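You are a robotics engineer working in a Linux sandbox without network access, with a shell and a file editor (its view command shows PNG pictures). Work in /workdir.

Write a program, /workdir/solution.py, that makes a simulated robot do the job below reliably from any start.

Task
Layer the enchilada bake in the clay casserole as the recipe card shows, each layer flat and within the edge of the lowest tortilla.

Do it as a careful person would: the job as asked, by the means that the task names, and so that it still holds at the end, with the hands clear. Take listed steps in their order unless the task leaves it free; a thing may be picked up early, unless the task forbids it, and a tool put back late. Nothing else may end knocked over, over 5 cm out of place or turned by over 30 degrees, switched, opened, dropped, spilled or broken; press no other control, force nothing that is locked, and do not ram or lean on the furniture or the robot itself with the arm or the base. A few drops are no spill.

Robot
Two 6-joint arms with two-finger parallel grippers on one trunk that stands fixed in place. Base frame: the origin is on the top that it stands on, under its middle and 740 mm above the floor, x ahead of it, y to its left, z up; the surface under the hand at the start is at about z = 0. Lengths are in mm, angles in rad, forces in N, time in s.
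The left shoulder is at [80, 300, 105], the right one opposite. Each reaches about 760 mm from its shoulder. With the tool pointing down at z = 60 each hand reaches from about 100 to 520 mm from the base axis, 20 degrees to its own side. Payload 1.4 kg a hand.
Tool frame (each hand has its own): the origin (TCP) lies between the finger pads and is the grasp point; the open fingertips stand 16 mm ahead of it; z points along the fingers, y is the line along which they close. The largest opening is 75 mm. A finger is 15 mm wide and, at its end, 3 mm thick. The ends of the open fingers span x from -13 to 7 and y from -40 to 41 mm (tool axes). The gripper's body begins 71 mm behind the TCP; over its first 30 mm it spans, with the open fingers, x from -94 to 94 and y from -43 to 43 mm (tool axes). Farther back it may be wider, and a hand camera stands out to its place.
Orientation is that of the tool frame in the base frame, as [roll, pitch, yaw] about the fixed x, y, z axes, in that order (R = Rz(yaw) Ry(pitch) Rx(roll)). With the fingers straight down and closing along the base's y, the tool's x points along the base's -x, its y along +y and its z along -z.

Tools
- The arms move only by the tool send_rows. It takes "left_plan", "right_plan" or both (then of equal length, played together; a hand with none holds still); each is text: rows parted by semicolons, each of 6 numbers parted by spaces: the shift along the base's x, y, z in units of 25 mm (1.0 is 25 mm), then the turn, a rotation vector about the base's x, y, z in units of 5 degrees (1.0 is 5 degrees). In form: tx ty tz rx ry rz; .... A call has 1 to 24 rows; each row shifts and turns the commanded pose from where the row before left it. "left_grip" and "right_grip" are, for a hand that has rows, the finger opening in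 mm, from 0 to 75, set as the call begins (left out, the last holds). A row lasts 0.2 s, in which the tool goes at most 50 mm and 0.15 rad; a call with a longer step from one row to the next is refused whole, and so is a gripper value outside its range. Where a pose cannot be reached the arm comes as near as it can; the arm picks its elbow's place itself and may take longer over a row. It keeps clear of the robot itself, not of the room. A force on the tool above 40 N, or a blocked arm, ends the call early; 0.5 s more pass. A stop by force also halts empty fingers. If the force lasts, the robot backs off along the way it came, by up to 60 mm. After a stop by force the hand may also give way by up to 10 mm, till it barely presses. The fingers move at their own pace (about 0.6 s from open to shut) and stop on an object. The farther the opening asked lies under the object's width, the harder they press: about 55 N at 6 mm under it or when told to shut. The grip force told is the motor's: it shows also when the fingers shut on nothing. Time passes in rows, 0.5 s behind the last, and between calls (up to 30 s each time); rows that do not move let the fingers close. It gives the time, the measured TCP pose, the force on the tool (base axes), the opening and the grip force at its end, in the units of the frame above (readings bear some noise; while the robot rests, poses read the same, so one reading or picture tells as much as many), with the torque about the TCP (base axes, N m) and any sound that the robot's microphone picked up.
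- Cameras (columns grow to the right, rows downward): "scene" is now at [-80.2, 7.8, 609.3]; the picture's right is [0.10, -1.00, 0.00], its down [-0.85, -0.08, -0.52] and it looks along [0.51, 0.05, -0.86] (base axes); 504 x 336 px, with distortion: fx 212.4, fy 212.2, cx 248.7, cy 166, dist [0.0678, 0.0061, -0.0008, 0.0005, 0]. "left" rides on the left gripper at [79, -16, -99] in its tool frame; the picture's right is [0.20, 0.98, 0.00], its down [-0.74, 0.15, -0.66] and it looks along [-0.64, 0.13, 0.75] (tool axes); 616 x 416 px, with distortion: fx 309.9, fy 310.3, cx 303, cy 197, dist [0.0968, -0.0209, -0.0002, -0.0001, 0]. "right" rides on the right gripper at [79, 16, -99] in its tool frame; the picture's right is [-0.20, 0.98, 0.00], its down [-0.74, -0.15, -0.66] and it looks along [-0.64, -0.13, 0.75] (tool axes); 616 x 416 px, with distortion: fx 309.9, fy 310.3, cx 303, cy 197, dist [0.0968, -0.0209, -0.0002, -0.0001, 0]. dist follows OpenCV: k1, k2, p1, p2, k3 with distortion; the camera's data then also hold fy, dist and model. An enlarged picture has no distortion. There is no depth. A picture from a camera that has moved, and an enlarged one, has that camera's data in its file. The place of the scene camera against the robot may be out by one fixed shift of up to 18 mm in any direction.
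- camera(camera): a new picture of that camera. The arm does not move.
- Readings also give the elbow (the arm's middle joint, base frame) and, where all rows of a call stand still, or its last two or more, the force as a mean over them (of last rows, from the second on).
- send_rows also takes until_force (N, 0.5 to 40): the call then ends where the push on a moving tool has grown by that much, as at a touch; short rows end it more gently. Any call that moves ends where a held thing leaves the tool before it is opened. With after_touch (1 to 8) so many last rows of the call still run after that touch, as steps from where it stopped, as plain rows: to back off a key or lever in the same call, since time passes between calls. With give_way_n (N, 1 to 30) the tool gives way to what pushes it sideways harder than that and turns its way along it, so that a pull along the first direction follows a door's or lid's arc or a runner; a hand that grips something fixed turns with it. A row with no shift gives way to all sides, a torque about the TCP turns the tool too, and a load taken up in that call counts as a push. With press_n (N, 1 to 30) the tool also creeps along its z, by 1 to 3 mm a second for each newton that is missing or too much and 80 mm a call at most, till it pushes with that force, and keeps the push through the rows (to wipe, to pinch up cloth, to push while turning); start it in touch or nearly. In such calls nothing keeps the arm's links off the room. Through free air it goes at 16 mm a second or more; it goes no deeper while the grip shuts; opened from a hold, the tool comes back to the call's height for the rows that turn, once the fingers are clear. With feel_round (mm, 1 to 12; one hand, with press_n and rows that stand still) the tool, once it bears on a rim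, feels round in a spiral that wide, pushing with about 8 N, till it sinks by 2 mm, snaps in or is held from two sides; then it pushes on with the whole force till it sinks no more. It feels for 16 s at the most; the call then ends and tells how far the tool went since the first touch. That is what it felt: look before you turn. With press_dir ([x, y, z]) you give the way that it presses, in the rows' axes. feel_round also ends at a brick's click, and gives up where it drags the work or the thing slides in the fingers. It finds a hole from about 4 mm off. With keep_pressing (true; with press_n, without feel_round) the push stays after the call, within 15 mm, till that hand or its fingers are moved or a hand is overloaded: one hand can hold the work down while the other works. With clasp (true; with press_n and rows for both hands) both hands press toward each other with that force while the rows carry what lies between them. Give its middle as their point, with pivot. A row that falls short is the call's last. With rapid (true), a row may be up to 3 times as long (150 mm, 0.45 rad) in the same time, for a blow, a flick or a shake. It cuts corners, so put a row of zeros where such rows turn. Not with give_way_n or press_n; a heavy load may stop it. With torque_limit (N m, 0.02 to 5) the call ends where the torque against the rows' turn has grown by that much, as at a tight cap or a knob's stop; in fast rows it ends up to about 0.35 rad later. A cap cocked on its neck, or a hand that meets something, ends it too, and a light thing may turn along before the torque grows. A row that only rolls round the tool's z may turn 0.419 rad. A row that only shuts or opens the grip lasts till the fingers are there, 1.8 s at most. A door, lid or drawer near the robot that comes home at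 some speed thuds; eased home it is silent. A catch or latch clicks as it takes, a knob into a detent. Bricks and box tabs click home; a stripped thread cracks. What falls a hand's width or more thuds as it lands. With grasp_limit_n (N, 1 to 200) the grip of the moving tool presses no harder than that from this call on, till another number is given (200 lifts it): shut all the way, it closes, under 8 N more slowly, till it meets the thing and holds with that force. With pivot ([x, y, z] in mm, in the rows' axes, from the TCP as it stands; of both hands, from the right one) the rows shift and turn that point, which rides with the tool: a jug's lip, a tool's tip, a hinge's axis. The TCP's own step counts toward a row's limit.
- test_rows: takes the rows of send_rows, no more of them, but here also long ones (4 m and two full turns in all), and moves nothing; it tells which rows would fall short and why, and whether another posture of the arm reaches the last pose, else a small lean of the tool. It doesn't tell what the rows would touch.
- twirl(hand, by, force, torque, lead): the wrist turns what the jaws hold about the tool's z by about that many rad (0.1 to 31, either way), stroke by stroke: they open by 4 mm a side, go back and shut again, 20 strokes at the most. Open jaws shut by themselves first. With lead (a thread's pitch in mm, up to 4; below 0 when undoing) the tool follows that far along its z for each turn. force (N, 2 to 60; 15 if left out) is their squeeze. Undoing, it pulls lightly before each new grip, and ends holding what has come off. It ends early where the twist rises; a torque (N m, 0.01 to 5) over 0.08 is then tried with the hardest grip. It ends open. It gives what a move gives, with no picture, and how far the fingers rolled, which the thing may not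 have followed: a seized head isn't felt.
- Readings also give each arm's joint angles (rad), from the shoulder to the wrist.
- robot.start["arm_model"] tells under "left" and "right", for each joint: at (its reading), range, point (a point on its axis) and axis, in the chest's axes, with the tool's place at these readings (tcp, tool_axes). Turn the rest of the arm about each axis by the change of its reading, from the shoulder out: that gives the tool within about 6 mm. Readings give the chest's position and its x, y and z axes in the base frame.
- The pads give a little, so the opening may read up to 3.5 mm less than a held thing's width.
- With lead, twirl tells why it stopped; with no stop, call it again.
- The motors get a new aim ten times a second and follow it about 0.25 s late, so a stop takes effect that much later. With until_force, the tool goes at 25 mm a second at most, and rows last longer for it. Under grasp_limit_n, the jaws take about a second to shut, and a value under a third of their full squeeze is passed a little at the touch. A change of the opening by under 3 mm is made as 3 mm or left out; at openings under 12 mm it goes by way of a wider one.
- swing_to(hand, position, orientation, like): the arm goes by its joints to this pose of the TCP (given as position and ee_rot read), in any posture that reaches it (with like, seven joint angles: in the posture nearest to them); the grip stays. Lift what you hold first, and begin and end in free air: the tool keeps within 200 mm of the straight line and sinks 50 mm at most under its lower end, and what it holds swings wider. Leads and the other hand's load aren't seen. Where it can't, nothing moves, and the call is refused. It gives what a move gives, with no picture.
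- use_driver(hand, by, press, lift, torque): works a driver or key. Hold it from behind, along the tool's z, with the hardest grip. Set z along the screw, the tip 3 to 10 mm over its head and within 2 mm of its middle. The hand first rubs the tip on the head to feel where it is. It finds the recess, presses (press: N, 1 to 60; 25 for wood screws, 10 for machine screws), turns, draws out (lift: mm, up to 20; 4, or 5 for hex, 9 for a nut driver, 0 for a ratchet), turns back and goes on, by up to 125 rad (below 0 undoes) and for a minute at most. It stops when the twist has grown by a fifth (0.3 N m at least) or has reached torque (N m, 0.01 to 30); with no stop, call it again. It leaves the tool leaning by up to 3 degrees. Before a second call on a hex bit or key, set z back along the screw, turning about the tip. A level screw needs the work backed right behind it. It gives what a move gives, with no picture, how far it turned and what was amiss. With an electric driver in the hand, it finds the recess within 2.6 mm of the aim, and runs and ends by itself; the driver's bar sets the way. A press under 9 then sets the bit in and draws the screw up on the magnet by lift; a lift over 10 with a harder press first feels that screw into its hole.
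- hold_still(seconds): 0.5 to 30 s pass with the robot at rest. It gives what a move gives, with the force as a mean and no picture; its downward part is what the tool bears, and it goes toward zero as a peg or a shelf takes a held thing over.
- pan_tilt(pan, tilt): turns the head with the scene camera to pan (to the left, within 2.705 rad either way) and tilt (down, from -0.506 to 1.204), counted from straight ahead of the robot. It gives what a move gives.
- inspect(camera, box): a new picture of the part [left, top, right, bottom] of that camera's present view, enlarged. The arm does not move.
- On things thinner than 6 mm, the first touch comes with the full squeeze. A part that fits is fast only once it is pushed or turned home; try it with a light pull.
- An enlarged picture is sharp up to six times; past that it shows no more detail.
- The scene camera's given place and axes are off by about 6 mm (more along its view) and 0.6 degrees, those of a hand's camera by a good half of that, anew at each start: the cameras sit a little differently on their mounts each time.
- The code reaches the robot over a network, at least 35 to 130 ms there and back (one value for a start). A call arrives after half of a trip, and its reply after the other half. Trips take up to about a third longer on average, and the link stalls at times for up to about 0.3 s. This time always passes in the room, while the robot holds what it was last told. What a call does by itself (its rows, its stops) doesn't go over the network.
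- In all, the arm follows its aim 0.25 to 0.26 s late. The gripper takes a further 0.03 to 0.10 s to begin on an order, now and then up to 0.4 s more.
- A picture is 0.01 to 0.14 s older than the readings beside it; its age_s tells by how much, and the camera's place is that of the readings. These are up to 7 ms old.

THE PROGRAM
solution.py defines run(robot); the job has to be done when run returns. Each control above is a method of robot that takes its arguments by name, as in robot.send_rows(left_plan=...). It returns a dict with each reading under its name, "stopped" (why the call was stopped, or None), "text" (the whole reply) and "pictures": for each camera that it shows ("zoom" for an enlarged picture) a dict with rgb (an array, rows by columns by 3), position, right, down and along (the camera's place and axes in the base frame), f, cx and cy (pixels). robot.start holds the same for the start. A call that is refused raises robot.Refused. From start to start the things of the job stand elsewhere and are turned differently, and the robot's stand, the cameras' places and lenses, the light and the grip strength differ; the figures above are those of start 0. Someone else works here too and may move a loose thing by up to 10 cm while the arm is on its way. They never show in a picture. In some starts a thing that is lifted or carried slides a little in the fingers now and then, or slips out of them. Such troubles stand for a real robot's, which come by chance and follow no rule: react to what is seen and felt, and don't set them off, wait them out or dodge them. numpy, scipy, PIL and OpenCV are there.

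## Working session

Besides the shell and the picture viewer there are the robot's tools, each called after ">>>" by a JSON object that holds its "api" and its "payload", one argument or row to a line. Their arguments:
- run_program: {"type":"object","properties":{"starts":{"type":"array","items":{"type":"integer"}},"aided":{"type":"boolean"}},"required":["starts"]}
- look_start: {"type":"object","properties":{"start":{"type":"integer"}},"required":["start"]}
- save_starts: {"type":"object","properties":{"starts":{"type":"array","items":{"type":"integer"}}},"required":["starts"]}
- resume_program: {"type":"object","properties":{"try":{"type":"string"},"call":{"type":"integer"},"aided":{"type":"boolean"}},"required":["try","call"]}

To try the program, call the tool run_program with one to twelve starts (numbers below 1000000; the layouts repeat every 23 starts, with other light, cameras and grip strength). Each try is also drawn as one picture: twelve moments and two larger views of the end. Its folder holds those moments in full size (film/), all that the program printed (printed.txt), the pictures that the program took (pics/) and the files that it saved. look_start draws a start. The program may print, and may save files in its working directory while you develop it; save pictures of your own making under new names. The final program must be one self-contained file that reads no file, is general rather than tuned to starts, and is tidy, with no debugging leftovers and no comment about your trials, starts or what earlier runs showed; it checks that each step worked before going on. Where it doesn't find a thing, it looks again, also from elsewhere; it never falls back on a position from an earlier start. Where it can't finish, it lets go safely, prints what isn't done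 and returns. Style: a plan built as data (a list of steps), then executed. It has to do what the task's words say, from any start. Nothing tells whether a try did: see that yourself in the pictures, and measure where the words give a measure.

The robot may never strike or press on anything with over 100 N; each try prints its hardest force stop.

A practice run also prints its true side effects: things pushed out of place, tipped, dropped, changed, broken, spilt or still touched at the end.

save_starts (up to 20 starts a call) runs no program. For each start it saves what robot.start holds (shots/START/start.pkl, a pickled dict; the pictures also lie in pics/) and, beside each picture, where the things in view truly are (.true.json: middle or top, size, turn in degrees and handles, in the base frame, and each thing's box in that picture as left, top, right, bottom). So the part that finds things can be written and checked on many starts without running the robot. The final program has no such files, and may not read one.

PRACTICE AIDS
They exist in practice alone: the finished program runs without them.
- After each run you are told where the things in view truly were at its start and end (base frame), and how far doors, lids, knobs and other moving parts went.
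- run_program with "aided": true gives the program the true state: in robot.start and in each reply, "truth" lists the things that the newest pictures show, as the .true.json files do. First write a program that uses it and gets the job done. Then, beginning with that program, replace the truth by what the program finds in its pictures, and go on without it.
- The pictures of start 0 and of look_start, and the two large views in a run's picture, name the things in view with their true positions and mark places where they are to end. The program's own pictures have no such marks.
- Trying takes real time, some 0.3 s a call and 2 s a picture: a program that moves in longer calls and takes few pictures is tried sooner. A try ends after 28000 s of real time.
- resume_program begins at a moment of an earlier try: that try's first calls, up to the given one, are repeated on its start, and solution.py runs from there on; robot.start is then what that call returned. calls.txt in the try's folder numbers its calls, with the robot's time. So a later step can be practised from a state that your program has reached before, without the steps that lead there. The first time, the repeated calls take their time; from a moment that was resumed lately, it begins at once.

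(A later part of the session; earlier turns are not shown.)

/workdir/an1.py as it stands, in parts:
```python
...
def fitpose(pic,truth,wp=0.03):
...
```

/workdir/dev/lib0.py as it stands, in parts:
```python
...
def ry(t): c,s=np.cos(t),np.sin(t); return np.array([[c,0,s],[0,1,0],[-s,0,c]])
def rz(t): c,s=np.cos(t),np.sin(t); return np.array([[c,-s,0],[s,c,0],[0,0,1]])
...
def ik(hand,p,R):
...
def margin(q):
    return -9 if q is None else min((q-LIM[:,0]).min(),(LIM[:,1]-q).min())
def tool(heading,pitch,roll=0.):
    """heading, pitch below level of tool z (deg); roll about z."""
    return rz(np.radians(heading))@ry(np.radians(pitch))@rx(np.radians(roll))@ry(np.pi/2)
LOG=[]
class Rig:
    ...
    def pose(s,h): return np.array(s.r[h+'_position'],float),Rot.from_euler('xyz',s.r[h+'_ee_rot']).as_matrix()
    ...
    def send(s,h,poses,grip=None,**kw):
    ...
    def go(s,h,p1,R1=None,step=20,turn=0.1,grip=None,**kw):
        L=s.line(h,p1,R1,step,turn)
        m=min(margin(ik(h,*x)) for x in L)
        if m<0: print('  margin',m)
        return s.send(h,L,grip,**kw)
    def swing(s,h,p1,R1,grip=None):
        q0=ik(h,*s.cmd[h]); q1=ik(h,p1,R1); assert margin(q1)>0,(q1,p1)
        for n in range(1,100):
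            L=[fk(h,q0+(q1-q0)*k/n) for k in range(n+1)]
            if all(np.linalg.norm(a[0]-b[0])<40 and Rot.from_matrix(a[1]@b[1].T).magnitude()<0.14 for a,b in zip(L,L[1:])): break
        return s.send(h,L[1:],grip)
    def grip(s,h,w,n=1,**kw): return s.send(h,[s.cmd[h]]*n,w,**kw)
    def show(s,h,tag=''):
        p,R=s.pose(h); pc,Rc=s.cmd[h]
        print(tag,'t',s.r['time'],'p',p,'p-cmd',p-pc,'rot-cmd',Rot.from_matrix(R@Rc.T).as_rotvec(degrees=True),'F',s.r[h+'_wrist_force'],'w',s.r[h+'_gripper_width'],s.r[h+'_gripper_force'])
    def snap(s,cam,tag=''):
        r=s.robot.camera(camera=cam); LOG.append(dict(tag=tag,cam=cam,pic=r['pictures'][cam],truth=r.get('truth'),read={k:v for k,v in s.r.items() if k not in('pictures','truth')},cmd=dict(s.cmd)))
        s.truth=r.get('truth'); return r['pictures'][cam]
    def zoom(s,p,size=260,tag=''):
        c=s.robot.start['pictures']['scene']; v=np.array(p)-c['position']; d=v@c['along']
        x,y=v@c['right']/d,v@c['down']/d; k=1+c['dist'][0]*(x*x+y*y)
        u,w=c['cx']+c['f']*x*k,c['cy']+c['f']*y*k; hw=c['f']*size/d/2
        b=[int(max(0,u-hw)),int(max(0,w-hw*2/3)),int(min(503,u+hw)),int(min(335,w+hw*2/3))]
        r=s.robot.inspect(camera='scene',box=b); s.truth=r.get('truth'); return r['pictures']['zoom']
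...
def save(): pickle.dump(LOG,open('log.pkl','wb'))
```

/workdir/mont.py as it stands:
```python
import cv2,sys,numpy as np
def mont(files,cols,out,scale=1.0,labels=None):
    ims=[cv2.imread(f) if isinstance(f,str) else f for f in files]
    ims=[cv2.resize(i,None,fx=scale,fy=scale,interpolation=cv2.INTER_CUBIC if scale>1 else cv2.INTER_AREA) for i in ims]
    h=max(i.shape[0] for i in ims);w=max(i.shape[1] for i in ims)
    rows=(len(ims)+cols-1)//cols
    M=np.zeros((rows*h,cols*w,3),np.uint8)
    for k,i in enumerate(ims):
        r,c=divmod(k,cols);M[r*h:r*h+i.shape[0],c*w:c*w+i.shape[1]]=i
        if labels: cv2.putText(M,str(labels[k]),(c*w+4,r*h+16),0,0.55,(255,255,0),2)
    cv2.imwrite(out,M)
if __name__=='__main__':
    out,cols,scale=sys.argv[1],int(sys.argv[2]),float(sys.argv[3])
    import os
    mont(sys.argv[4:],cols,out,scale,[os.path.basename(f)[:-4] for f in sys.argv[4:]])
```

```bash
cd /workdir; python3 - <<'E'
import sys,pickle,json; sys.path.insert(0,'/workdir/dev');sys.path.insert(0,'/workdir')
from an1 import *
for h in ['right','scene']:
  for i in range(0,40 if h=='right' else 14):
    d=pickle.load(open(f'shots/{i}/start.pkl','rb')); T=json.load(open(f'shots/{i}/pics/000_{h}.true.json'))['things']
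    c,x,n,rms=fitpose(d['pictures'][h],T)
    if n<16: continue
    if h=='scene': print(i,n,'%.1f'%rms,x[:3],np.degrees(x[3:]));continue
    p=np.array(d[h+'_position']);R=Rot.from_euler('xyz',d[h+'_ee_rot']).as_matrix()
    dR=Rot.from_rotvec(x[3:]).as_matrix(); c0=Cam(d['pictures'][h])
    print(i,h,n,'%.1f'%rms,'dcam',x[:3],'dtcp',c.p+dR@(p-c0.p)-p,'rot(base)',np.degrees(x[3:]))
E
python3 mont.py tmp/m0.png 4 0.75 $(ls runs/007_start5/pics/*_left.png | sed -n 2,9p) $(ls runs/007_start5/pics/*_right.png | sed -n 2,9p)
```

```text
0 right 24 3.5 dcam [-3.4 -5.9 -0.2] dtcp [-0.2 -2.5  1.8] rot(base) [ 1.  -1.6  1.3]
1 right 28 1.6 dcam [ 5.  -2.1  4.9] dtcp [1.7 2.2 1.9] rot(base) [ 2.6  1.8 -0.3]
2 right 28 6.1 dcam [-5.  -4.7 -9.2] dtcp [ 2.   2.  -4.3] rot(base) [ 1.7 -3.8  2.7]
3 right 28 7.5 dcam [-13.4  -3.7  15.9] dtcp [-14.6  -9.4  16.2] rot(base) [-1.  0. -3.]
4 right 16 1.1 dcam [ 6.7 12.7  6.4] dtcp [1.7 7.6 3.7] rot(base) [-2.7  2.8 -0.2]
5 right 24 4.4 dcam [-9.9  3.5  4.3] dtcp [-7.8  2.8  6.1] rot(base) [ 0.2 -1.3 -0.8]
6 right 24 6.8 dcam [0.8 5.  2.9] dtcp [0.1 3.7 2.5] rot(base) [-0.2  0.3 -0.8]
7 right 20 5.8 dcam [-0.   2.9 -5.9] dtcp [ 2.9  1.  -3.3] rot(base) [-3.3 -1.3  2.8]
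8 right 32 5.2 dcam [ 1.6 -3.6  1.9] dtcp [ 1.1 -1.1  1. ] rot(base) [-1.5  1.   3.9]
9 right 20 1.5 dcam [-4.5  2.2  6.6] dtcp [-2.7  3.1  7.8] rot(base) [-0.7 -0.7  1.7]
10 right 19 0.6 dcam [ 0.2 -2.5  0.8] dtcp [ 0.1 10.9 -0.5] rot(base) [4.4 0.4 4.3]
11 right 20 1.4 dcam [-7.2 -5.   1. ] dtcp [-4.1 -0.2  2.6] rot(base) [-1.6 -0.9  5.7]
12 right 16 0.8 dcam [-5.5 -7.2 -7.6] dtcp [-0.2 -7.1 -3.1] rot(base) [-1.8 -2.7  2.2]
13 right 28 6.9 dcam [ 6.8 -0.6  5.9] dtcp [-0.1 -0.1  1. ] rot(base) [0.1 3.9 0.2]
14 right 24 1.1 dcam [-6.7 -1.  -2.4] dtcp [-1.7 -1.7  1.7] rot(base) [ 1.3 -3.3 -2.2]
15 right 32 2.1 dcam [-5.8 -0.7 18. ] dtcp [-11.7   4.1  13.3] rot(base) [2.2 3.6 1. ]
16 right 24 8.9 dcam [-2.7 -5.   3.6] dtcp [-3.9  0.4  2. ] rot(base) [1.7 0.9 1.8]
17 right 19 2.4 dcam [5.7 7.7 4.1] dtcp [-0.6  4.2  0.2] rot(base) [-1.7  3.4 -0.4]
18 right 32 5.1 dcam [ 7.1 -0.5 11.2] dtcp [ 0.4 -0.4  6.4] rot(base) [-0.3  3.8  0.5]
19 right 24 1.0 dcam [2.7 6.  1.9] dtcp [0.9 2.9 1.1] rot(base) [-0.8  0.8 -1.3]
20 right 28 8.8 dcam [-1.5 -6.9  1.2] dtcp [0.2 0.7 1.5] rot(base) [ 1.3 -0.5  4. ]
21 right 16 1.4 dcam [ 7.4 -7.9 -1.9] dtcp [ 2.6 -3.3 -6. ] rot(base) [ 2.9  2.6 -0.4]
22 right 24 4.4 dcam [-5.7  3.9 -2.1] dtcp [-3.8  1.7 -0.2] rot(base) [-0.2 -1.3 -1.3]
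23 right 24 4.2 dcam [ 0.9 -4.5 -3.3] dtcp [ 3.3 -1.1 -1.9] rot(base) [ 1.3 -1.3  0.9]
24 right 28 1.7 dcam [ 0.1 -3.6  4.3] dtcp [-3.9 -0.1  0.9] rot(base) [ 2.2  2.2 -0.4]
25 right 24 2.5 dcam [-7.4 -6.7 -3.3] dtcp [-0.3 -1.1  1.8] rot(base) [ 1.5 -3.9  2.2]
26 right 28 7.4 dcam [-14.7  -3.9  20.1] dtcp [-15.7  -9.8  20.6] rot(base) [-1.2 -0.  -2.9]
27 right 16 0.9 dcam [12.4 11.5 -0.2] dtcp [ 7.4  7.2 -3.2] rot(base) [-2.3  2.8 -0.2]
28 right 24 3.8 dcam [-10.    3.5   4.5] dtcp [-7.5  1.6  6.7] rot(base) [-0.3 -1.6 -1.1]
29 right 24 7.1 dcam [0.5 1.3 2.4] dtcp [-1.1  0.5  1.4] rot(base) [ 0.   0.8 -0.7]
30 right 24 8.2 dcam [-3.3 -1.2  5.3] dtcp [-1.7  0.9  6.3] rot(base) [-0.9 -0.6  2.7]
31 right 32 3.6 dcam [ 5.8  0.6 -2.3] dtcp [ 4.   2.6 -3.9] rot(base) [-1.3  1.5  3.3]
32 right 20 1.8 dcam [  5.2  -0.  -10.3] dtcp [ 6.6  1.  -9.3] rot(base) [-0.5 -0.6  1.5]
33 right 19 0.6 dcam [ 6.6  0.3 -1.8] dtcp [ 7.1 13.4 -2.7] rot(base) [4.4 0.1 3.9]
34 right 20 1.6 dcam [-1.9 -5.5 -4.4] dtcp [ 0.2  0.3 -3.6] rot(base) [-0.9 -0.4  5.5]
35 right 16 0.8 dcam [-12.7  -5.9  -5.9] dtcp [-7.9 -4.7 -2. ] rot(base) [-1.3 -2.5  2.4]
36 right 28 7.0 dcam [6.2 2.  5.9] dtcp [-0.3  2.   1.3] rot(base) [-0.2  3.6  0.2]
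37 right 24 0.9 dcam [-4.9 -0.  -5.1] dtcp [ 0.3 -0.8 -0.9] rot(base) [ 1.  -3.3 -1.8]
38 right 32 2.0 dcam [ 6.8 -8.3  5.4] dtcp [ 0.2 -2.5 -0.1] rot(base) [2.5 3.8 0.9]
39 right 24 8.7 dcam [-0.8 -3.7 -0.1] dtcp [-2.4  1.3 -2. ] rot(base) [1.2 1.2 2.1]
0 60 3.4 [-4.6  5.2 -5.1] [-0.4 -0.   0.5]
1 64 3.3 [  7.6  -3.  -11.2] [-0.  -0.2 -0.3]
2 40 0.4 [ 4.8 -1.8 -2.2] [-0.1  0.4  0. ]
3 64 2.5 [13.4 -0.2  7.2] [ 0.5  0.7 -0. ]
4 60 4.7 [ 1.4  0.7 -9.4] [ 0.3 -0.1  0.5]
5 56 5.5 [-12.6   0.2  -5.4] [-0.2 -0.5  0. ]
6 60 1.8 [12.  -3.7 -8.5] [ 0.7 -0.2  0.1]
7 64 2.9 [ 0.1  7.5 -5.4] [-0.5  0.2  0.2]
8 64 6.3 [ 1.1 -2.7 -4.4] [ 0.5  0.7 -0.1]
9 64 4.0 [ -6.2   7.3 -15. ] [-0.1 -0.9  0.3]
10 52 2.7 [-4.6  5.1  5.7] [ 0.3 -0.4  0.3]
11 63 5.7 [  4.7  -5.1 -13.6] [-0.4 -0.3 -0.3]
12 64 2.7 [  1.1   2.3 -10.3] [ 0.4  0.2 -0.6]
13 63 4.6 [ -0.3 -13.  -15.8] [-0.5 -0.3 -0.2]
```

View /workdir/tmp/m0.png

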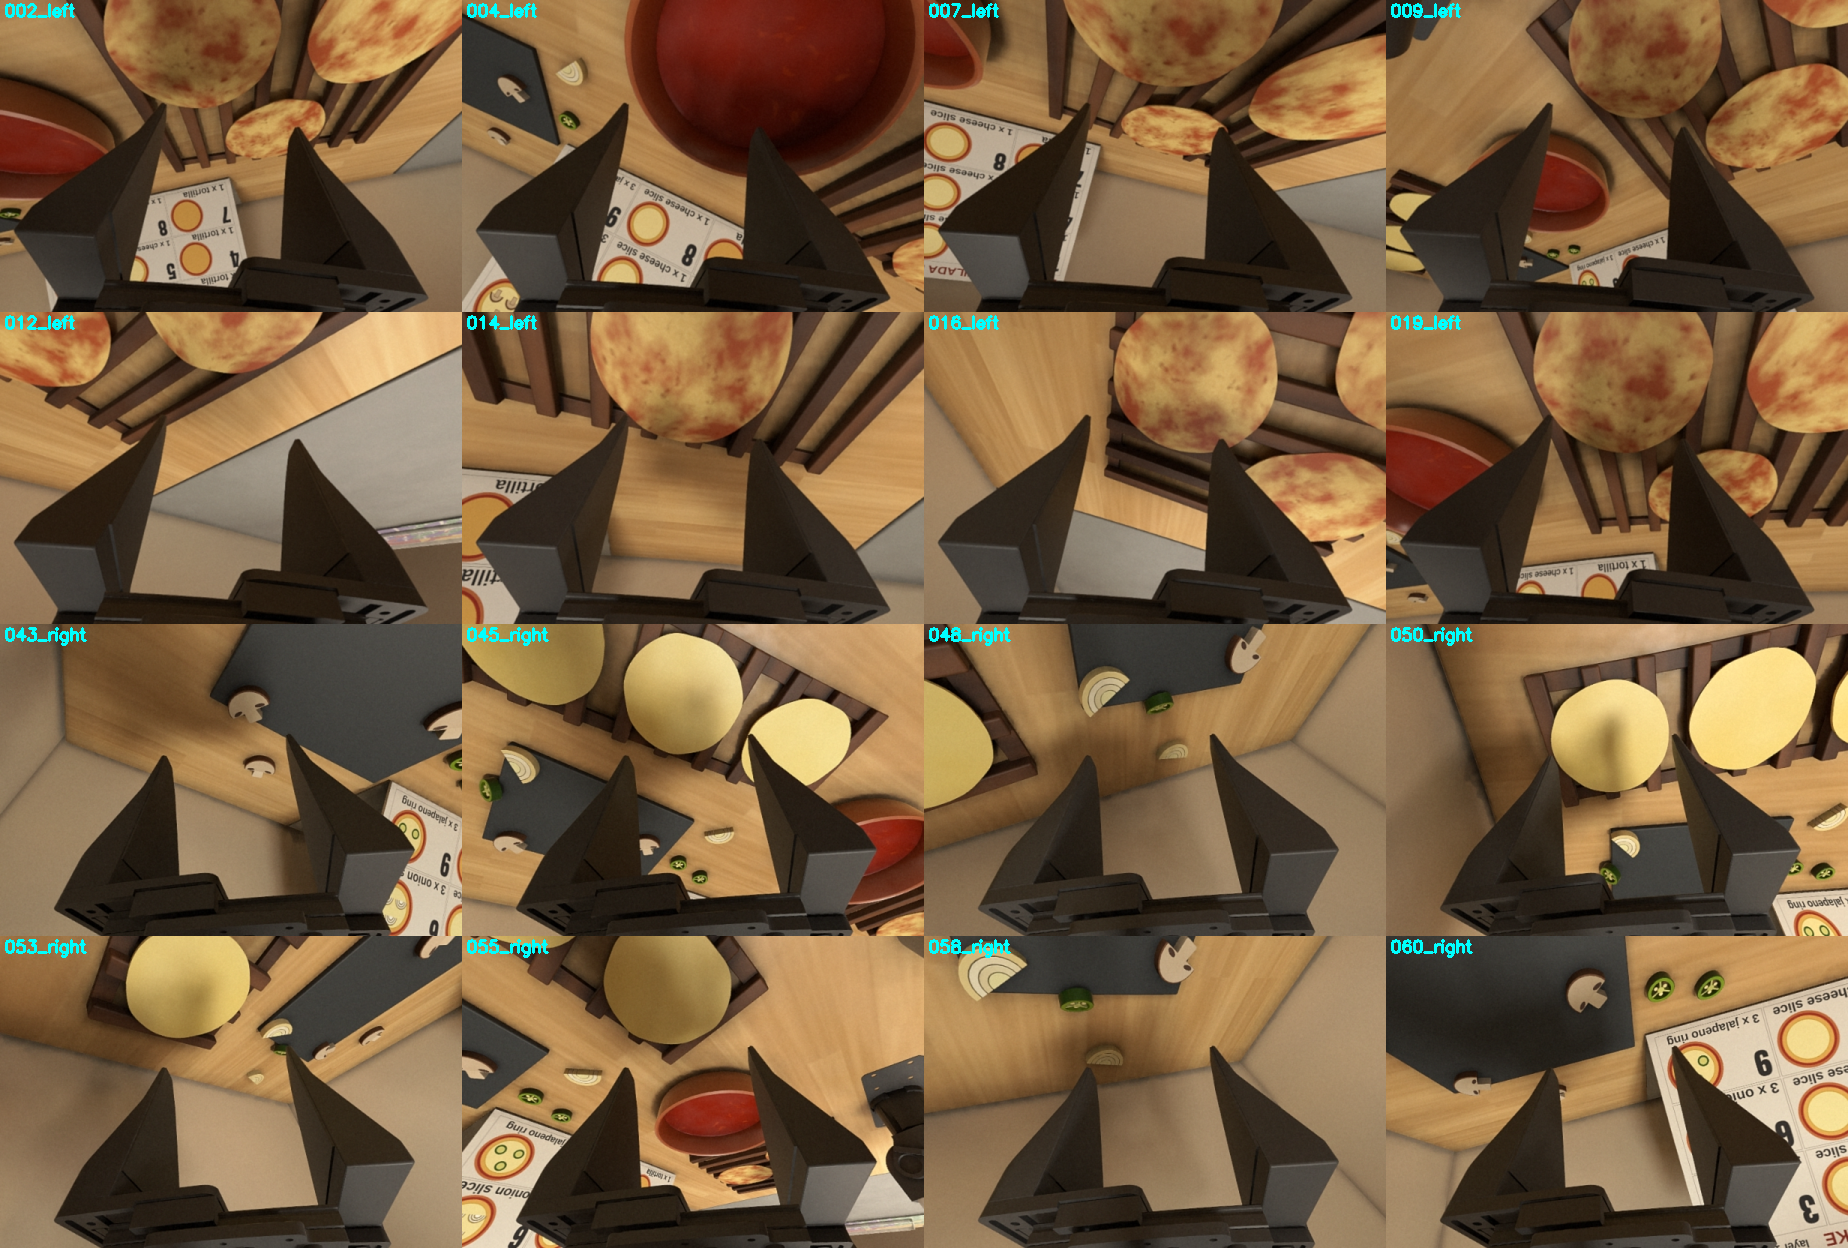

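```bash
cd /workdir; cat >> dev/lib0.py <<'E'
import builtins
_dbg=open('dbg.txt','w')
def print(*a): builtins.print(*a,file=_dbg,flush=True)
def settle(g,h,p,R,n=2,tol=1.0,grip=None):
    for i in range(n):
        e=np.array(p)-g.pose(h)[0]
        if np.linalg.norm(e)<tol: break
        g.go(h,g.cmd[h][0]+e,grip=grip)
def summary(g,name,near):
    L=[t for t in g.truth if name in t['name']]
    if not L: print('   none');return
    t=min(L,key=lambda t:np.linalg.norm(np.array(t['centre'])-near))
    print('   ',name,'c',t['centre'],'top',t['top_z'],'open',t['lies_open'],'z',[c[2] for c in t['own_corners']]); return t
E
cat > exp.py <<'E'
def run(robot):
    g=Rig(robot)
    T=robot.start['truth']
    cas=np.array([t for t in T if 'cass' in t['name']][0]['centre'])
    op,deep={318:(24,8),276:(36,8),316:(16,8)}[int(cas[0])]
    h='left'
    S=sorted([np.array(t['centre']) for t in T if 'tort' in t['name']],key=lambda c:c[0])
    A,B=sorted(S[:2],key=lambda c:c[1]); C=S[2]
    v=(B-A)/np.linalg.norm(B-A); ang=np.degrees(np.arctan2(v[1],v[0]))
    for k,(c,off) in enumerate(((C,21.3),(B,-16.4),(A,18.3))):
        p=c+off*v; R=tool(ang,90)
        if margin(ik(h,p,R))<0.05: R=tool(ang-180,90)
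        g.swing(h,p+[0,0,70],R,grip=op); g.go(h,p+[0,0,26]); settle(g,h,p+[0,0,24],R); g.show(h,'above')
        g.go(h,g.cmd[h][0]+[0,0,-8-deep],step=4); g.show(h,'press')
        g.grip(h,0,2); g.show(h,'shut'); g.zoom(c+[0,0,30],260)
        g.go(h,np.r_[g.cmd[h][0][:2],125],step=10); g.show(h,'up'); g.zoom(c+[0,0,60],260); summary(g,'tort',p+[0,0,80]); g.snap(h)
        R2=rz(np.radians(-60))@R; t=cas*[1,1,0]+rz(np.radians(-60))@(off*v)
        g.swing(h,t+[0,0,125],R2); settle(g,h,t+[0,0,120],R2)
        g.go(h,g.cmd[h][0]+[0,0,-60],step=8); g.show(h,'mid'); g.zoom(cas+[0,0,20],260); summary(g,'tort',cas)
        g.go(h,g.cmd[h][0]+[0,0,-28+2*k],step=5); g.show(h,'low'); summary(g,'tort',cas); g.snap(h)
        g.grip(h,op+10,2); g.go(h,g.cmd[h][0]+[0,0,80],step=10); g.snap(h); g.zoom(cas,260)
        print('target',cas)
        for t in g.truth:
            if 'tort' in t['name']: summary(g,'tort',t['centre'])
    save()
E
cat dev/lib0.py exp.py > solution.py
```

```text
(no output)
```

>>> {"api": "run_program", "payload": {
  "starts": [13,4,11],
  "aided": true
}}

```text
start 13: the program ran to its end; ended at 69 s after 60 calls; force stops 0; side effects: none; picture: runs/008_start13/film.png
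truly, at the start (base frame, mm): sauced tortilla middle [218.0, 320.0, 19.0], its own corners [[266.0, 271.0, 18.0], [267.0, 368.0, 19.0], [170.0, 370.0, 19.0], [169.0, 272.0, 19.0]], 100% lying open; sauced tortilla middle [220.0, 486.0, 19.0], its own corners [[287.0, 469.0, 19.0], [238.0, 552.0, 19.0], [153.0, 504.0, 19.0], [203.0, 419.0, 19.0]], 100% lying open; sauced tortilla middle [367.0, 401.0, 19.0], its own corners [[435.0, 421.0, 19.0], [348.0, 466.0, 19.0], [302.0, 382.0, 19.0], [387.0, 334.0, 19.0]], 100% lying open; cheese slice middle [265.0, -87.0, 19.0], its own corners [[301.0, -130.0, 19.0], [308.0, -52.0, 19.0], [229.0, -44.0, 19.0], [222.0, -123.0, 19.0]], 100% lying open; cheese slice middle [241.0, -350.0, 19.0], its own corners [[298.0, -353.0, 19.0], [243.0, -295.0, 19.0], [186.0, -348.0, 19.0], [239.0, -407.0, 19.0]], 100% lying open; mushroom slice middle [448.0, -404.0, 5.0], turned -105.0 degrees; mushroom slice middle [414.0, -147.0, 13.0], turned 170.0 degrees; mushroom slice middle [637.0, -171.0, 5.0], turned 121.0 degrees; onion slice middle [576.0, -398.0, 5.0], turned 33.0 degrees; onion slice middle [461.0, 37.0, 5.0], turned -143.0 degrees; onion slice middle [450.0, -275.0, 13.0], turned 152.0 degrees; jalapeno ring middle [505.0, -223.0, 13.0], turned 14.0 degrees; jalapeno ring middle [677.0, -282.0, 5.0], turned 18.0 degrees; jalapeno ring middle [529.0, -337.0, 13.0], turned -104.0 degrees; clay casserole middle [318.0, 118.0, 22.0], turned -90.0 degrees; filling board middle [471.0, -219.0, 4.0], turned -90.0 degrees
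truly, at the end (base frame, mm): sauced tortilla middle [223.0, 318.0, 19.0], its own corners [[270.0, 268.0, 18.0], [273.0, 365.0, 19.0], [176.0, 369.0, 18.0], [172.0, 271.0, 19.0]], 100% lying open; sauced tortilla middle [222.0, 484.0, 19.0], its own corners [[286.0, 460.0, 19.0], [246.0, 548.0, 19.0], [157.0, 509.0, 19.0], [198.0, 419.0, 20.0]], 100% lying open; sauced tortilla middle [372.0, 400.0, 19.0], its own corners [[439.0, 420.0, 19.0], [353.0, 465.0, 19.0], [307.0, 381.0, 19.0], [392.0, 333.0, 19.0]], 100% lying open; cheese slice middle [265.0, -87.0, 19.0], its own corners [[301.0, -130.0, 19.0], [308.0, -52.0, 19.0], [229.0, -44.0, 19.0], [222.0, -123.0, 19.0]], 100% lying open; cheese slice middle [253.0, -219.0, 19.0], its own corners [[303.0, -243.0, 19.0], [277.0, -169.0, 19.0], [203.0, -194.0, 19.0], [228.0, -270.0, 19.0]], 100% lying open; mushroom slice middle [448.0, -404.0, 5.0], turned -105.0 degrees; mushroom slice middle [414.0, -147.0, 13.0], turned 170.0 degrees; mushroom slice middle [637.0, -171.0, 5.0], turned 121.0 degrees; onion slice middle [576.0, -398.0, 5.0], turned 33.0 degrees; onion slice middle [461.0, 37.0, 5.0], turned -143.0 degrees; onion slice middle [450.0, -275.0, 13.0], turned 152.0 degrees; jalapeno ring middle [505.0, -223.0, 13.0], turned 14.0 degrees; jalapeno ring middle [677.0, -282.0, 5.0], turned 18.0 degrees; jalapeno ring middle [529.0, -337.0, 13.0], turned -104.0 degrees; clay casserole middle [318.0, 118.0, 22.0], turned -90.0 degrees; filling board middle [471.0, -219.0, 4.0], turned -90.0 degrees

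start 4: the program ran to its end; ended at 71 s after 61 calls; force stops 0; side effects: none; picture: runs/008_start4/film.png
truly, at the start (base frame, mm): sauced tortilla middle [292.0, 360.0, 19.0], its own corners [[347.0, 319.0, 18.0], [333.0, 415.0, 19.0], [236.0, 402.0, 19.0], [250.0, 305.0, 19.0]], 100% lying open; sauced tortilla middle [269.0, 525.0, 19.0], its own corners [[337.0, 517.0, 19.0], [276.0, 592.0, 19.0], [200.0, 532.0, 19.0], [261.0, 455.0, 19.0]], 100% lying open; sauced tortilla middle [427.0, 463.0, 19.0], its own corners [[490.0, 493.0, 19.0], [398.0, 525.0, 19.0], [365.0, 434.0, 19.0], [456.0, 400.0, 19.0]], 100% lying open; cheese slice middle [237.0, -86.0, 19.0], its own corners [[275.0, -127.0, 19.0], [278.0, -48.0, 19.0], [199.0, -44.0, 19.0], [196.0, -124.0, 19.0]], 100% lying open; cheese slice middle [226.0, -350.0, 19.0], its own corners [[283.0, -349.0, 19.0], [225.0, -294.0, 19.0], [171.0, -350.0, 19.0], [226.0, -406.0, 19.0]], 100% lying open; mushroom slice middle [402.0, -103.0, 13.0], turned -39.0 degrees; mushroom slice middle [420.0, 67.0, 5.0], turned -170.0 degrees; mushroom slice middle [429.0, -192.0, 13.0], turned 125.0 degrees; onion slice middle [544.0, -323.0, 13.0], turned -137.0 degrees; onion slice middle [612.0, -166.0, 5.0], turned -122.0 degrees; jalapeno ring middle [416.0, -402.0, 5.0], turned -12.0 degrees; jalapeno ring middle [546.0, -383.0, 5.0], turned -127.0 degrees; clay casserole middle [276.0, 140.0, 22.0], turned -91.0 degrees; filling board middle [471.0, -219.0, 4.0], turned -90.0 degrees; square slatted rack middle [354.0, 453.0, 9.0], turned -82.0 degrees; long slatted rack middle [232.0, -218.0, 9.0], turned -92.0 degrees
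truly, at the end (base frame, mm): sauced tortilla middle [306.0, 360.0, 19.0], its own corners [[360.0, 317.0, 18.0], [348.0, 414.0, 19.0], [251.0, 403.0, 18.0], [263.0, 305.0, 19.0]], 100% lying open; sauced tortilla middle [281.0, 525.0, 19.0], its own corners [[349.0, 520.0, 19.0], [285.0, 593.0, 19.0], [212.0, 529.0, 19.0], [276.0, 455.0, 19.0]], 100% lying open; sauced tortilla middle [436.0, 462.0, 19.0], its own corners [[500.0, 489.0, 19.0], [409.0, 525.0, 19.0], [373.0, 436.0, 19.0], [463.0, 397.0, 19.0]], 100% lying open; cheese slice middle [237.0, -86.0, 19.0], its own corners [[275.0, -127.0, 19.0], [278.0, -48.0, 19.0], [199.0, -44.0, 19.0], [196.0, -124.0, 19.0]], 100% lying open; cheese slice middle [231.0, -218.0, 19.0], its own corners [[283.0, -240.0, 19.0], [253.0, -167.0, 19.0], [180.0, -195.0, 19.0], [209.0, -270.0, 19.0]], 100% lying open; mushroom slice middle [402.0, -103.0, 13.0], turned -39.0 degrees; mushroom slice middle [420.0, 67.0, 5.0], turned -170.0 degrees; mushroom slice middle [429.0, -192.0, 13.0], turned 125.0 degrees; onion slice middle [544.0, -323.0, 13.0], turned -137.0 degrees; onion slice middle [399.0, -2.0, 5.0], turned -20.0 degrees; onion slice middle [612.0, -166.0, 5.0], turned -122.0 degrees; jalapeno ring middle [416.0, -402.0, 5.0], turned -12.0 degrees; jalapeno ring middle [546.0, -383.0, 5.0], turned -127.0 degrees; clay casserole middle [276.0, 140.0, 22.0], turned -91.0 degrees; filling board middle [471.0, -219.0, 4.0], turned -90.0 degrees; long slatted rack middle [232.0, -218.0, 9.0], turned -92.0 degrees

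start 11: the program ran to its end; ended at 69 s after 61 calls; force stops 0; side effects: none; picture: runs/008_start11/film.png
truly, at the start (base frame, mm): sauced tortilla middle [284.0, 378.0, 19.0], its own corners [[342.0, 341.0, 18.0], [321.0, 436.0, 19.0], [226.0, 416.0, 19.0], [247.0, 320.0, 19.0]], 100% lying open; sauced tortilla middle [248.0, 540.0, 19.0], its own corners [[317.0, 539.0, 19.0], [250.0, 609.0, 19.0], [179.0, 542.0, 19.0], [246.0, 471.0, 19.0]], 100% lying open; sauced tortilla middle [411.0, 491.0, 19.0], its own corners [[471.0, 526.0, 19.0], [377.0, 551.0, 19.0], [351.0, 458.0, 19.0], [445.0, 431.0, 19.0]], 100% lying open; cheese slice middle [238.0, -241.0, 19.0], its own corners [[293.0, -250.0, 19.0], [247.0, -186.0, 19.0], [183.0, -231.0, 19.0], [229.0, -296.0, 19.0]], 100% lying open; cheese slice middle [265.0, -370.0, 19.0], its own corners [[320.0, -355.0, 19.0], [251.0, -316.0, 19.0], [211.0, -384.0, 19.0], [279.0, -425.0, 19.0]], 100% lying open; mushroom slice middle [419.0, -55.0, 5.0], turned 179.0 degrees; mushroom slice middle [496.0, 27.0, 5.0], turned 101.0 degrees; onion slice middle [439.0, -298.0, 13.0], turned 144.0 degrees; onion slice middle [572.0, -278.0, 9.0], turned -149.0 degrees; onion slice middle [472.0, -400.0, 5.0], turned -111.0 degrees; jalapeno ring middle [486.0, 201.0, 5.0], turned 80.0 degrees; jalapeno ring middle [398.0, -160.0, 13.0], turned -125.0 degrees; jalapeno ring middle [546.0, -372.0, 5.0], turned 144.0 degrees; clay casserole middle [316.0, 133.0, 22.0], turned -85.0 degrees; filling board middle [471.0, -219.0, 4.0], turned -90.0 degrees; long slatted rack middle [238.0, -240.0, 9.0], turned -78.0 degrees
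truly, at the end (base frame, mm): sauced tortilla middle [291.0, 379.0, 19.0], its own corners [[347.0, 340.0, 18.0], [330.0, 436.0, 19.0], [234.0, 419.0, 19.0], [251.0, 323.0, 19.0]], 100% lying open; sauced tortilla middle [253.0, 541.0, 19.0], its own corners [[321.0, 541.0, 19.0], [253.0, 609.0, 19.0], [183.0, 541.0, 19.0], [252.0, 471.0, 19.0]], 100% lying open; sauced tortilla middle [415.0, 492.0, 19.0], its own corners [[477.0, 524.0, 19.0], [383.0, 552.0, 19.0], [355.0, 460.0, 19.0], [448.0, 430.0, 19.0]], 100% lying open; cheese slice middle [212.0, -111.0, 19.0], its own corners [[258.0, -142.0, 19.0], [242.0, -65.0, 19.0], [165.0, -80.0, 19.0], [181.0, -158.0, 19.0]], 100% lying open; mushroom slice middle [419.0, -55.0, 5.0], turned 179.0 degrees; mushroom slice middle [496.0, 27.0, 5.0], turned 101.0 degrees; onion slice middle [439.0, -298.0, 13.0], turned 144.0 degrees; onion slice middle [572.0, -278.0, 9.0], turned -149.0 degrees; onion slice middle [472.0, -400.0, 5.0], turned -111.0 degrees; jalapeno ring middle [486.0, 201.0, 5.0], turned 80.0 degrees; jalapeno ring middle [398.0, -160.0, 13.0], turned -125.0 degrees; jalapeno ring middle [546.0, -372.0, 5.0], turned 144.0 degrees; clay casserole middle [316.0, 133.0, 22.0], turned -85.0 degrees; filling board middle [471.0, -219.0, 4.0], turned -90.0 degrees; long slatted rack middle [238.0, -240.0, 9.0], turned -78.0 degrees; recipe card middle [635.0, 128.0, 133.0], turned -90.0 degrees
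```

```bash
cd /workdir; for s in 13 4; do grep "^above\|^press\|^shut\|^up\|!!\|stop" runs/008_start$s/dbg.txt | cut -c1-140; done; python3 mont.py tmp/m0.png 3 0.8 $(for s in 13 4 11; do ls runs/008_start$s/pics/*zoom.png | sed -n '1p;5p;9p'; done)
```

```text
above t 5.1 p [367.9 421.8  42.6] p-cmd [ 1.7 -0.6  5.9] rot-cmd [ 0.2 -0.4 -0.7] F [0.6, 0.1, 1.2] w 24.4 0.0
press t 6.5 p [368.2 422.3  35.7] p-cmd [ 2.  -0.1 15. ] rot-cmd [ 0.2 -0.6 -0.6] F [3.3, 2.1, 10.5] w 24.4 0.1
shut t 7.7 p [362.6 420.7  35.4] p-cmd [-3.6 -1.7 14.7] rot-cmd [-0.2  0.2 -0.5] F [0.7, 0.4, 8.8] w 0.0 34.9
up t 10.7 p [363.7 420.6 118.4] p-cmd [-2.5 -1.8 -6.6] rot-cmd [-0.6  0.8 -0.2] F [-2.1, -0.7, -2.8] w 0.0 34.7
above t 27.3 p [219.8 468.8  42. ] p-cmd [-2.2  1.5  3.4] rot-cmd [0.5 0.2 0.1] F [-0.1, -0.3, 0.9] w 24.0 0.0
press t 28.7 p [221.4 470.2  37.1] p-cmd [-0.6  2.9 14.5] rot-cmd [ 0.7  0.1 -0. ] F [-0.2, 1.8, 12.6] w 24.0 0.6
shut t 30.4 p [220.6 469.1  37.2] p-cmd [-1.4  1.8 14.6] rot-cmd [ 0.5  0.2 -0. ] F [0.3, 2.4, 13.3] w 0.0 29.4
  stopped: stopped in row 5 (left hand): the held thing left the tool; the commanded pose is now the measured one
up t 32.5 p [219.3 467.   59.9] p-cmd [0. 0. 0.] rot-cmd [0. 0. 0.] F [0.7, 0.1, 0.0] w 0.0 29.8
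above t 51.1 p [217.9 338.5  42. ] p-cmd [-0.2  2.4  2.2] rot-cmd [ 0.4 -0.   0.1] F [-0.4, 1.2, 0.6] w 24.0 0.0
press t 52.5 p [218.7 338.9  37.1] p-cmd [ 0.6  2.8 13.3] rot-cmd [ 0.5 -0.2  0.2] F [-0.3, 0.8, 13.2] w 24.0 0.5
shut t 53.8 p [216.3 336.7  36.9] p-cmd [-1.8  0.6 13.1] rot-cmd [-0.1  0.4  0. ] F [-0.9, 2.2, 12.5] w 0.0 37.6
up t 56.8 p [216.3 335.6 122.7] p-cmd [-1.8 -0.5 -2.3] rot-cmd [-0.3  0.7  0.1] F [-1.1, -0.4, -2.6] w 0.0 37.6
above t 5.3 p [424.3 483.8  42.2] p-cmd [ 1.8 -0.5  6.6] rot-cmd [ 0.3 -0.6 -0.3] F [1.0, 0.6, 1.9] w 36.0 0.1
press t 6.7 p [424.9 483.9  33.8] p-cmd [ 2.4 -0.4 14.2] rot-cmd [ 0.2 -0.7 -0.3] F [3.1, 2.1, 7.3] w 36.0 0.2
shut t 8.0 p [417.8 481.4  33.2] p-cmd [-4.7 -2.9 13.6] rot-cmd [-0.3  0.4 -0.4] F [1.7, 1.0, 6.6] w 0.0 44.1
up t 11.0 p [422.3 483.3 124.2] p-cmd [-0.2 -1.  -0.8] rot-cmd [ 0.  -0.1 -0.3] F [-5.5, -3.1, -3.5] w 0.0 44.4
above t 30.2 p [271.2 509.1  41.7] p-cmd [0.8 2.8 3.5] rot-cmd [ 0.6 -0.3  0.1] F [-0.1, 0.3, 0.9] w 36.4 0.0
press t 31.6 p [271.4 508.6  34.5] p-cmd [ 1.   2.3 12.3] rot-cmd [ 0.7 -0.4  0.1] F [2.0, 3.1, 8.2] w 36.4 0.1
shut t 33.0 p [266.8 506.   33.8] p-cmd [-3.6 -0.3 11.6] rot-cmd [0.1 0.6 0.1] F [0.4, 1.4, 7.9] w 0.0 41.8
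up t 36.0 p [267.9 506.4 118.9] p-cmd [-2.5  0.1 -6.1] rot-cmd [-0.4  1.   0.2] F [0.1, -0.7, -2.8] w 0.0 41.7
above t 53.3 p [289.6 378.9  42.9] p-cmd [1.3 1.6 2.9] rot-cmd [ 0.4 -0.4 -0. ] F [0.2, -0.2, 1.9] w 36.0 0.1
press t 54.7 p [290.4 379.   33.5] p-cmd [2.1 1.7 9.5] rot-cmd [ 0.4 -0.6 -0.2] F [0.7, 0.4, 8.2] w 36.0 0.1
shut t 56.0 p [287.  377.1  32.6] p-cmd [-1.3 -0.2  8.6] rot-cmd [-0.   0.1 -0.2] F [0.6, -0.3, 7.3] w 0.0 42.9
up t 58.9 p [286.8 376.2 120. ] p-cmd [-1.5 -1.1 -5. ] rot-cmd [-0.4  0.7 -0. ] F [-1.9, 0.1, -3.7] w 0.0 43.2
```

View /workdir/tmp/m0.png

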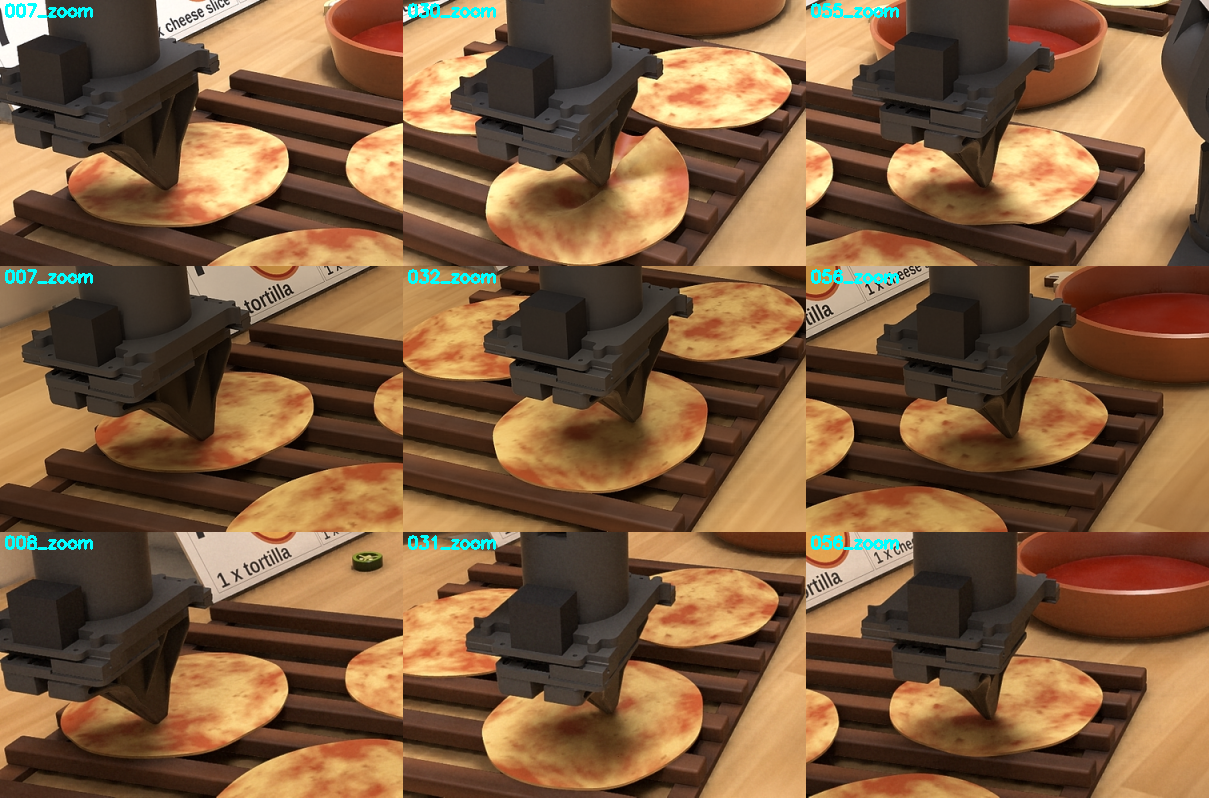

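```bash
cd /workdir; cat >> dev/lib0.py <<'E'
def edge_tool(heading,pitch,sgn,beta=18):
    """sgn: +1 if tool y points up"""
    u=np.array([np.cos(np.radians(heading)),np.sin(np.radians(heading)),0]); t=np.radians(pitch)
    a=np.cos(t)*u-np.sin(t)*np.array([0,0,1.]); n=np.sin(t)*u+np.cos(t)*np.array([0,0,1.])
    y=sgn*n; R=np.c_[np.cross(y,a),y,a]@ry(-np.radians(beta))
    return R,a,n,u
TIP=np.array([-3,0,16.])
def flush(g,h,L,**kw): return g.send(h,L,**kw)
E
cat > exp.py <<'E'
def run(robot):
    g=Rig(robot)
    T=robot.start['truth']
    cas=np.array([t for t in T if 'cass' in t['name']][0]['centre'])
    h='left'
    S=sorted([np.array(t['centre']) for t in T if 'tort' in t['name']],key=lambda c:c[0])
    A,B=sorted(S[:2],key=lambda c:c[1]); C=S[2]
    v=(B-A)/np.linalg.norm(B-A); ang=np.degrees(np.arctan2(v[1],v[0]))-90
    if int(cas[0])==318:
        cp=robot.start['pictures']['scene']['position']; p=np.array([300,480,120.]); az=np.degrees(np.arctan2(*(cp-p)[1::-1]))
        for a in (az-90,az-180):
            g.swing(h,p,tool(a,90),grip=40); z=g.zoom(p+[0,0,60],330); LOG.append(dict(tag='finger',pic=z,read=g.pose(h)))
    s,w={318:(16,32),276:(12,30),316:(20,36)}[int(cas[0])]
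    for k,(c,off,hd) in enumerate(((C,0.5,ang),(B,5.3,ang+180),(A,-3.4,ang+180))):
        best=None
        for pitch in range(45,80,3):
            for sgn in (1,-1):
                R,a,n,u=edge_tool(hd,pitch,sgn)
                E=c+off*v-69*u+[0,0,-1]
                p=E+s*a-2*n+w/2*n-R@TIP
                m=min(margin(ik(h,p+d,R)) for d in ([0,0,0],-40*a,[0,0,40]))
                if m>0.06 and (best is None or (pitch==best[0] and m>best[2])): best=(pitch,sgn,m,R,a,n,u,p)
        pitch,sgn,m,R,a,n,u,p=best; print('grasp',k,pitch,sgn,m,ik(h,p,R))
        g.go(h,g.cmd[h][0]*[1,1,0]+[0,0,120])
        g.swing(h,p-45*a+[0,0,5],R,grip=w); settle(g,h,p-(s+8)*a,R,3); g.show(h,'pre'); g.snap(h)
        g.go(h,g.cmd[h][0]+(s+8)*a,step=5); settle(g,h,p,R,1); g.show(h,'in'); print(g.pose(h)[0]-p); g.zoom(c+[0,0,30],260); g.snap(h)
        g.grip(h,0,2); g.show(h,'shut'); g.zoom(c+[0,0,30],260)
        R1=edge_tool(hd,max(pitch,75) if k else pitch,sgn)[0]
        g.go(h,g.cmd[h][0]+30*u+[0,0,70],R1,step=10); g.show(h,'up'); g.zoom(c+[0,0,60],300)
        az=np.degrees(np.arctan2(cas[1]-300,cas[0]-60))
        R1=edge_tool(hd,88 if k else pitch,sgn)[0]
        g.go(h,g.cmd[h][0]+30*u+[0,0,70],R1,step=10); g.show(h,'up'); g.zoom(c+[0,0,90],340); summary(g,'tort',p+[0,0,80]); g.snap(h)
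        R2,a2,n2,u2=edge_tool(az+40*sgn*0,62,sgn)
        tipat=lambda d,z: cas*[1,1,0]+d*u2+[0,0,z]-R2@TIP
        g.swing(h,tipat(30,185),R2); g.show(h,'over'); g.zoom(cas+[0,0,100],380); summary(g,'tort',cas+[0,0,100]); g.snap(h)
        g.go(h,tipat(35,135),step=10); g.zoom(cas+[0,0,70],340); summary(g,'tort',cas+[0,0,100])
        g.go(h,tipat(5,100),step=8)
        g.go(h,tipat(-30,60),step=8); g.zoom(cas+[0,0,70],340); summary(g,'tort',cas+[0,0,100])
        g.go(h,tipat(-69+s,22+2*k),step=8); g.show(h,'low'); g.zoom(cas+[0,0,50],300); summary(g,'tort',cas+[0,0,100]); g.snap(h)
        g.grip(h,14,2); g.go(h,g.cmd[h][0]-50*a2,step=8); g.go(h,g.cmd[h][0]+[0,0,70]); g.snap(h); g.zoom(cas,260)
        print('target',cas,'u',u2*100)
        for t in g.truth:
            if 'tort' in t['name']: summary(g,'tort',t['centre'])
    save()
E
cat dev/lib0.py exp.py > solution.py
```

```text
(no output)
```

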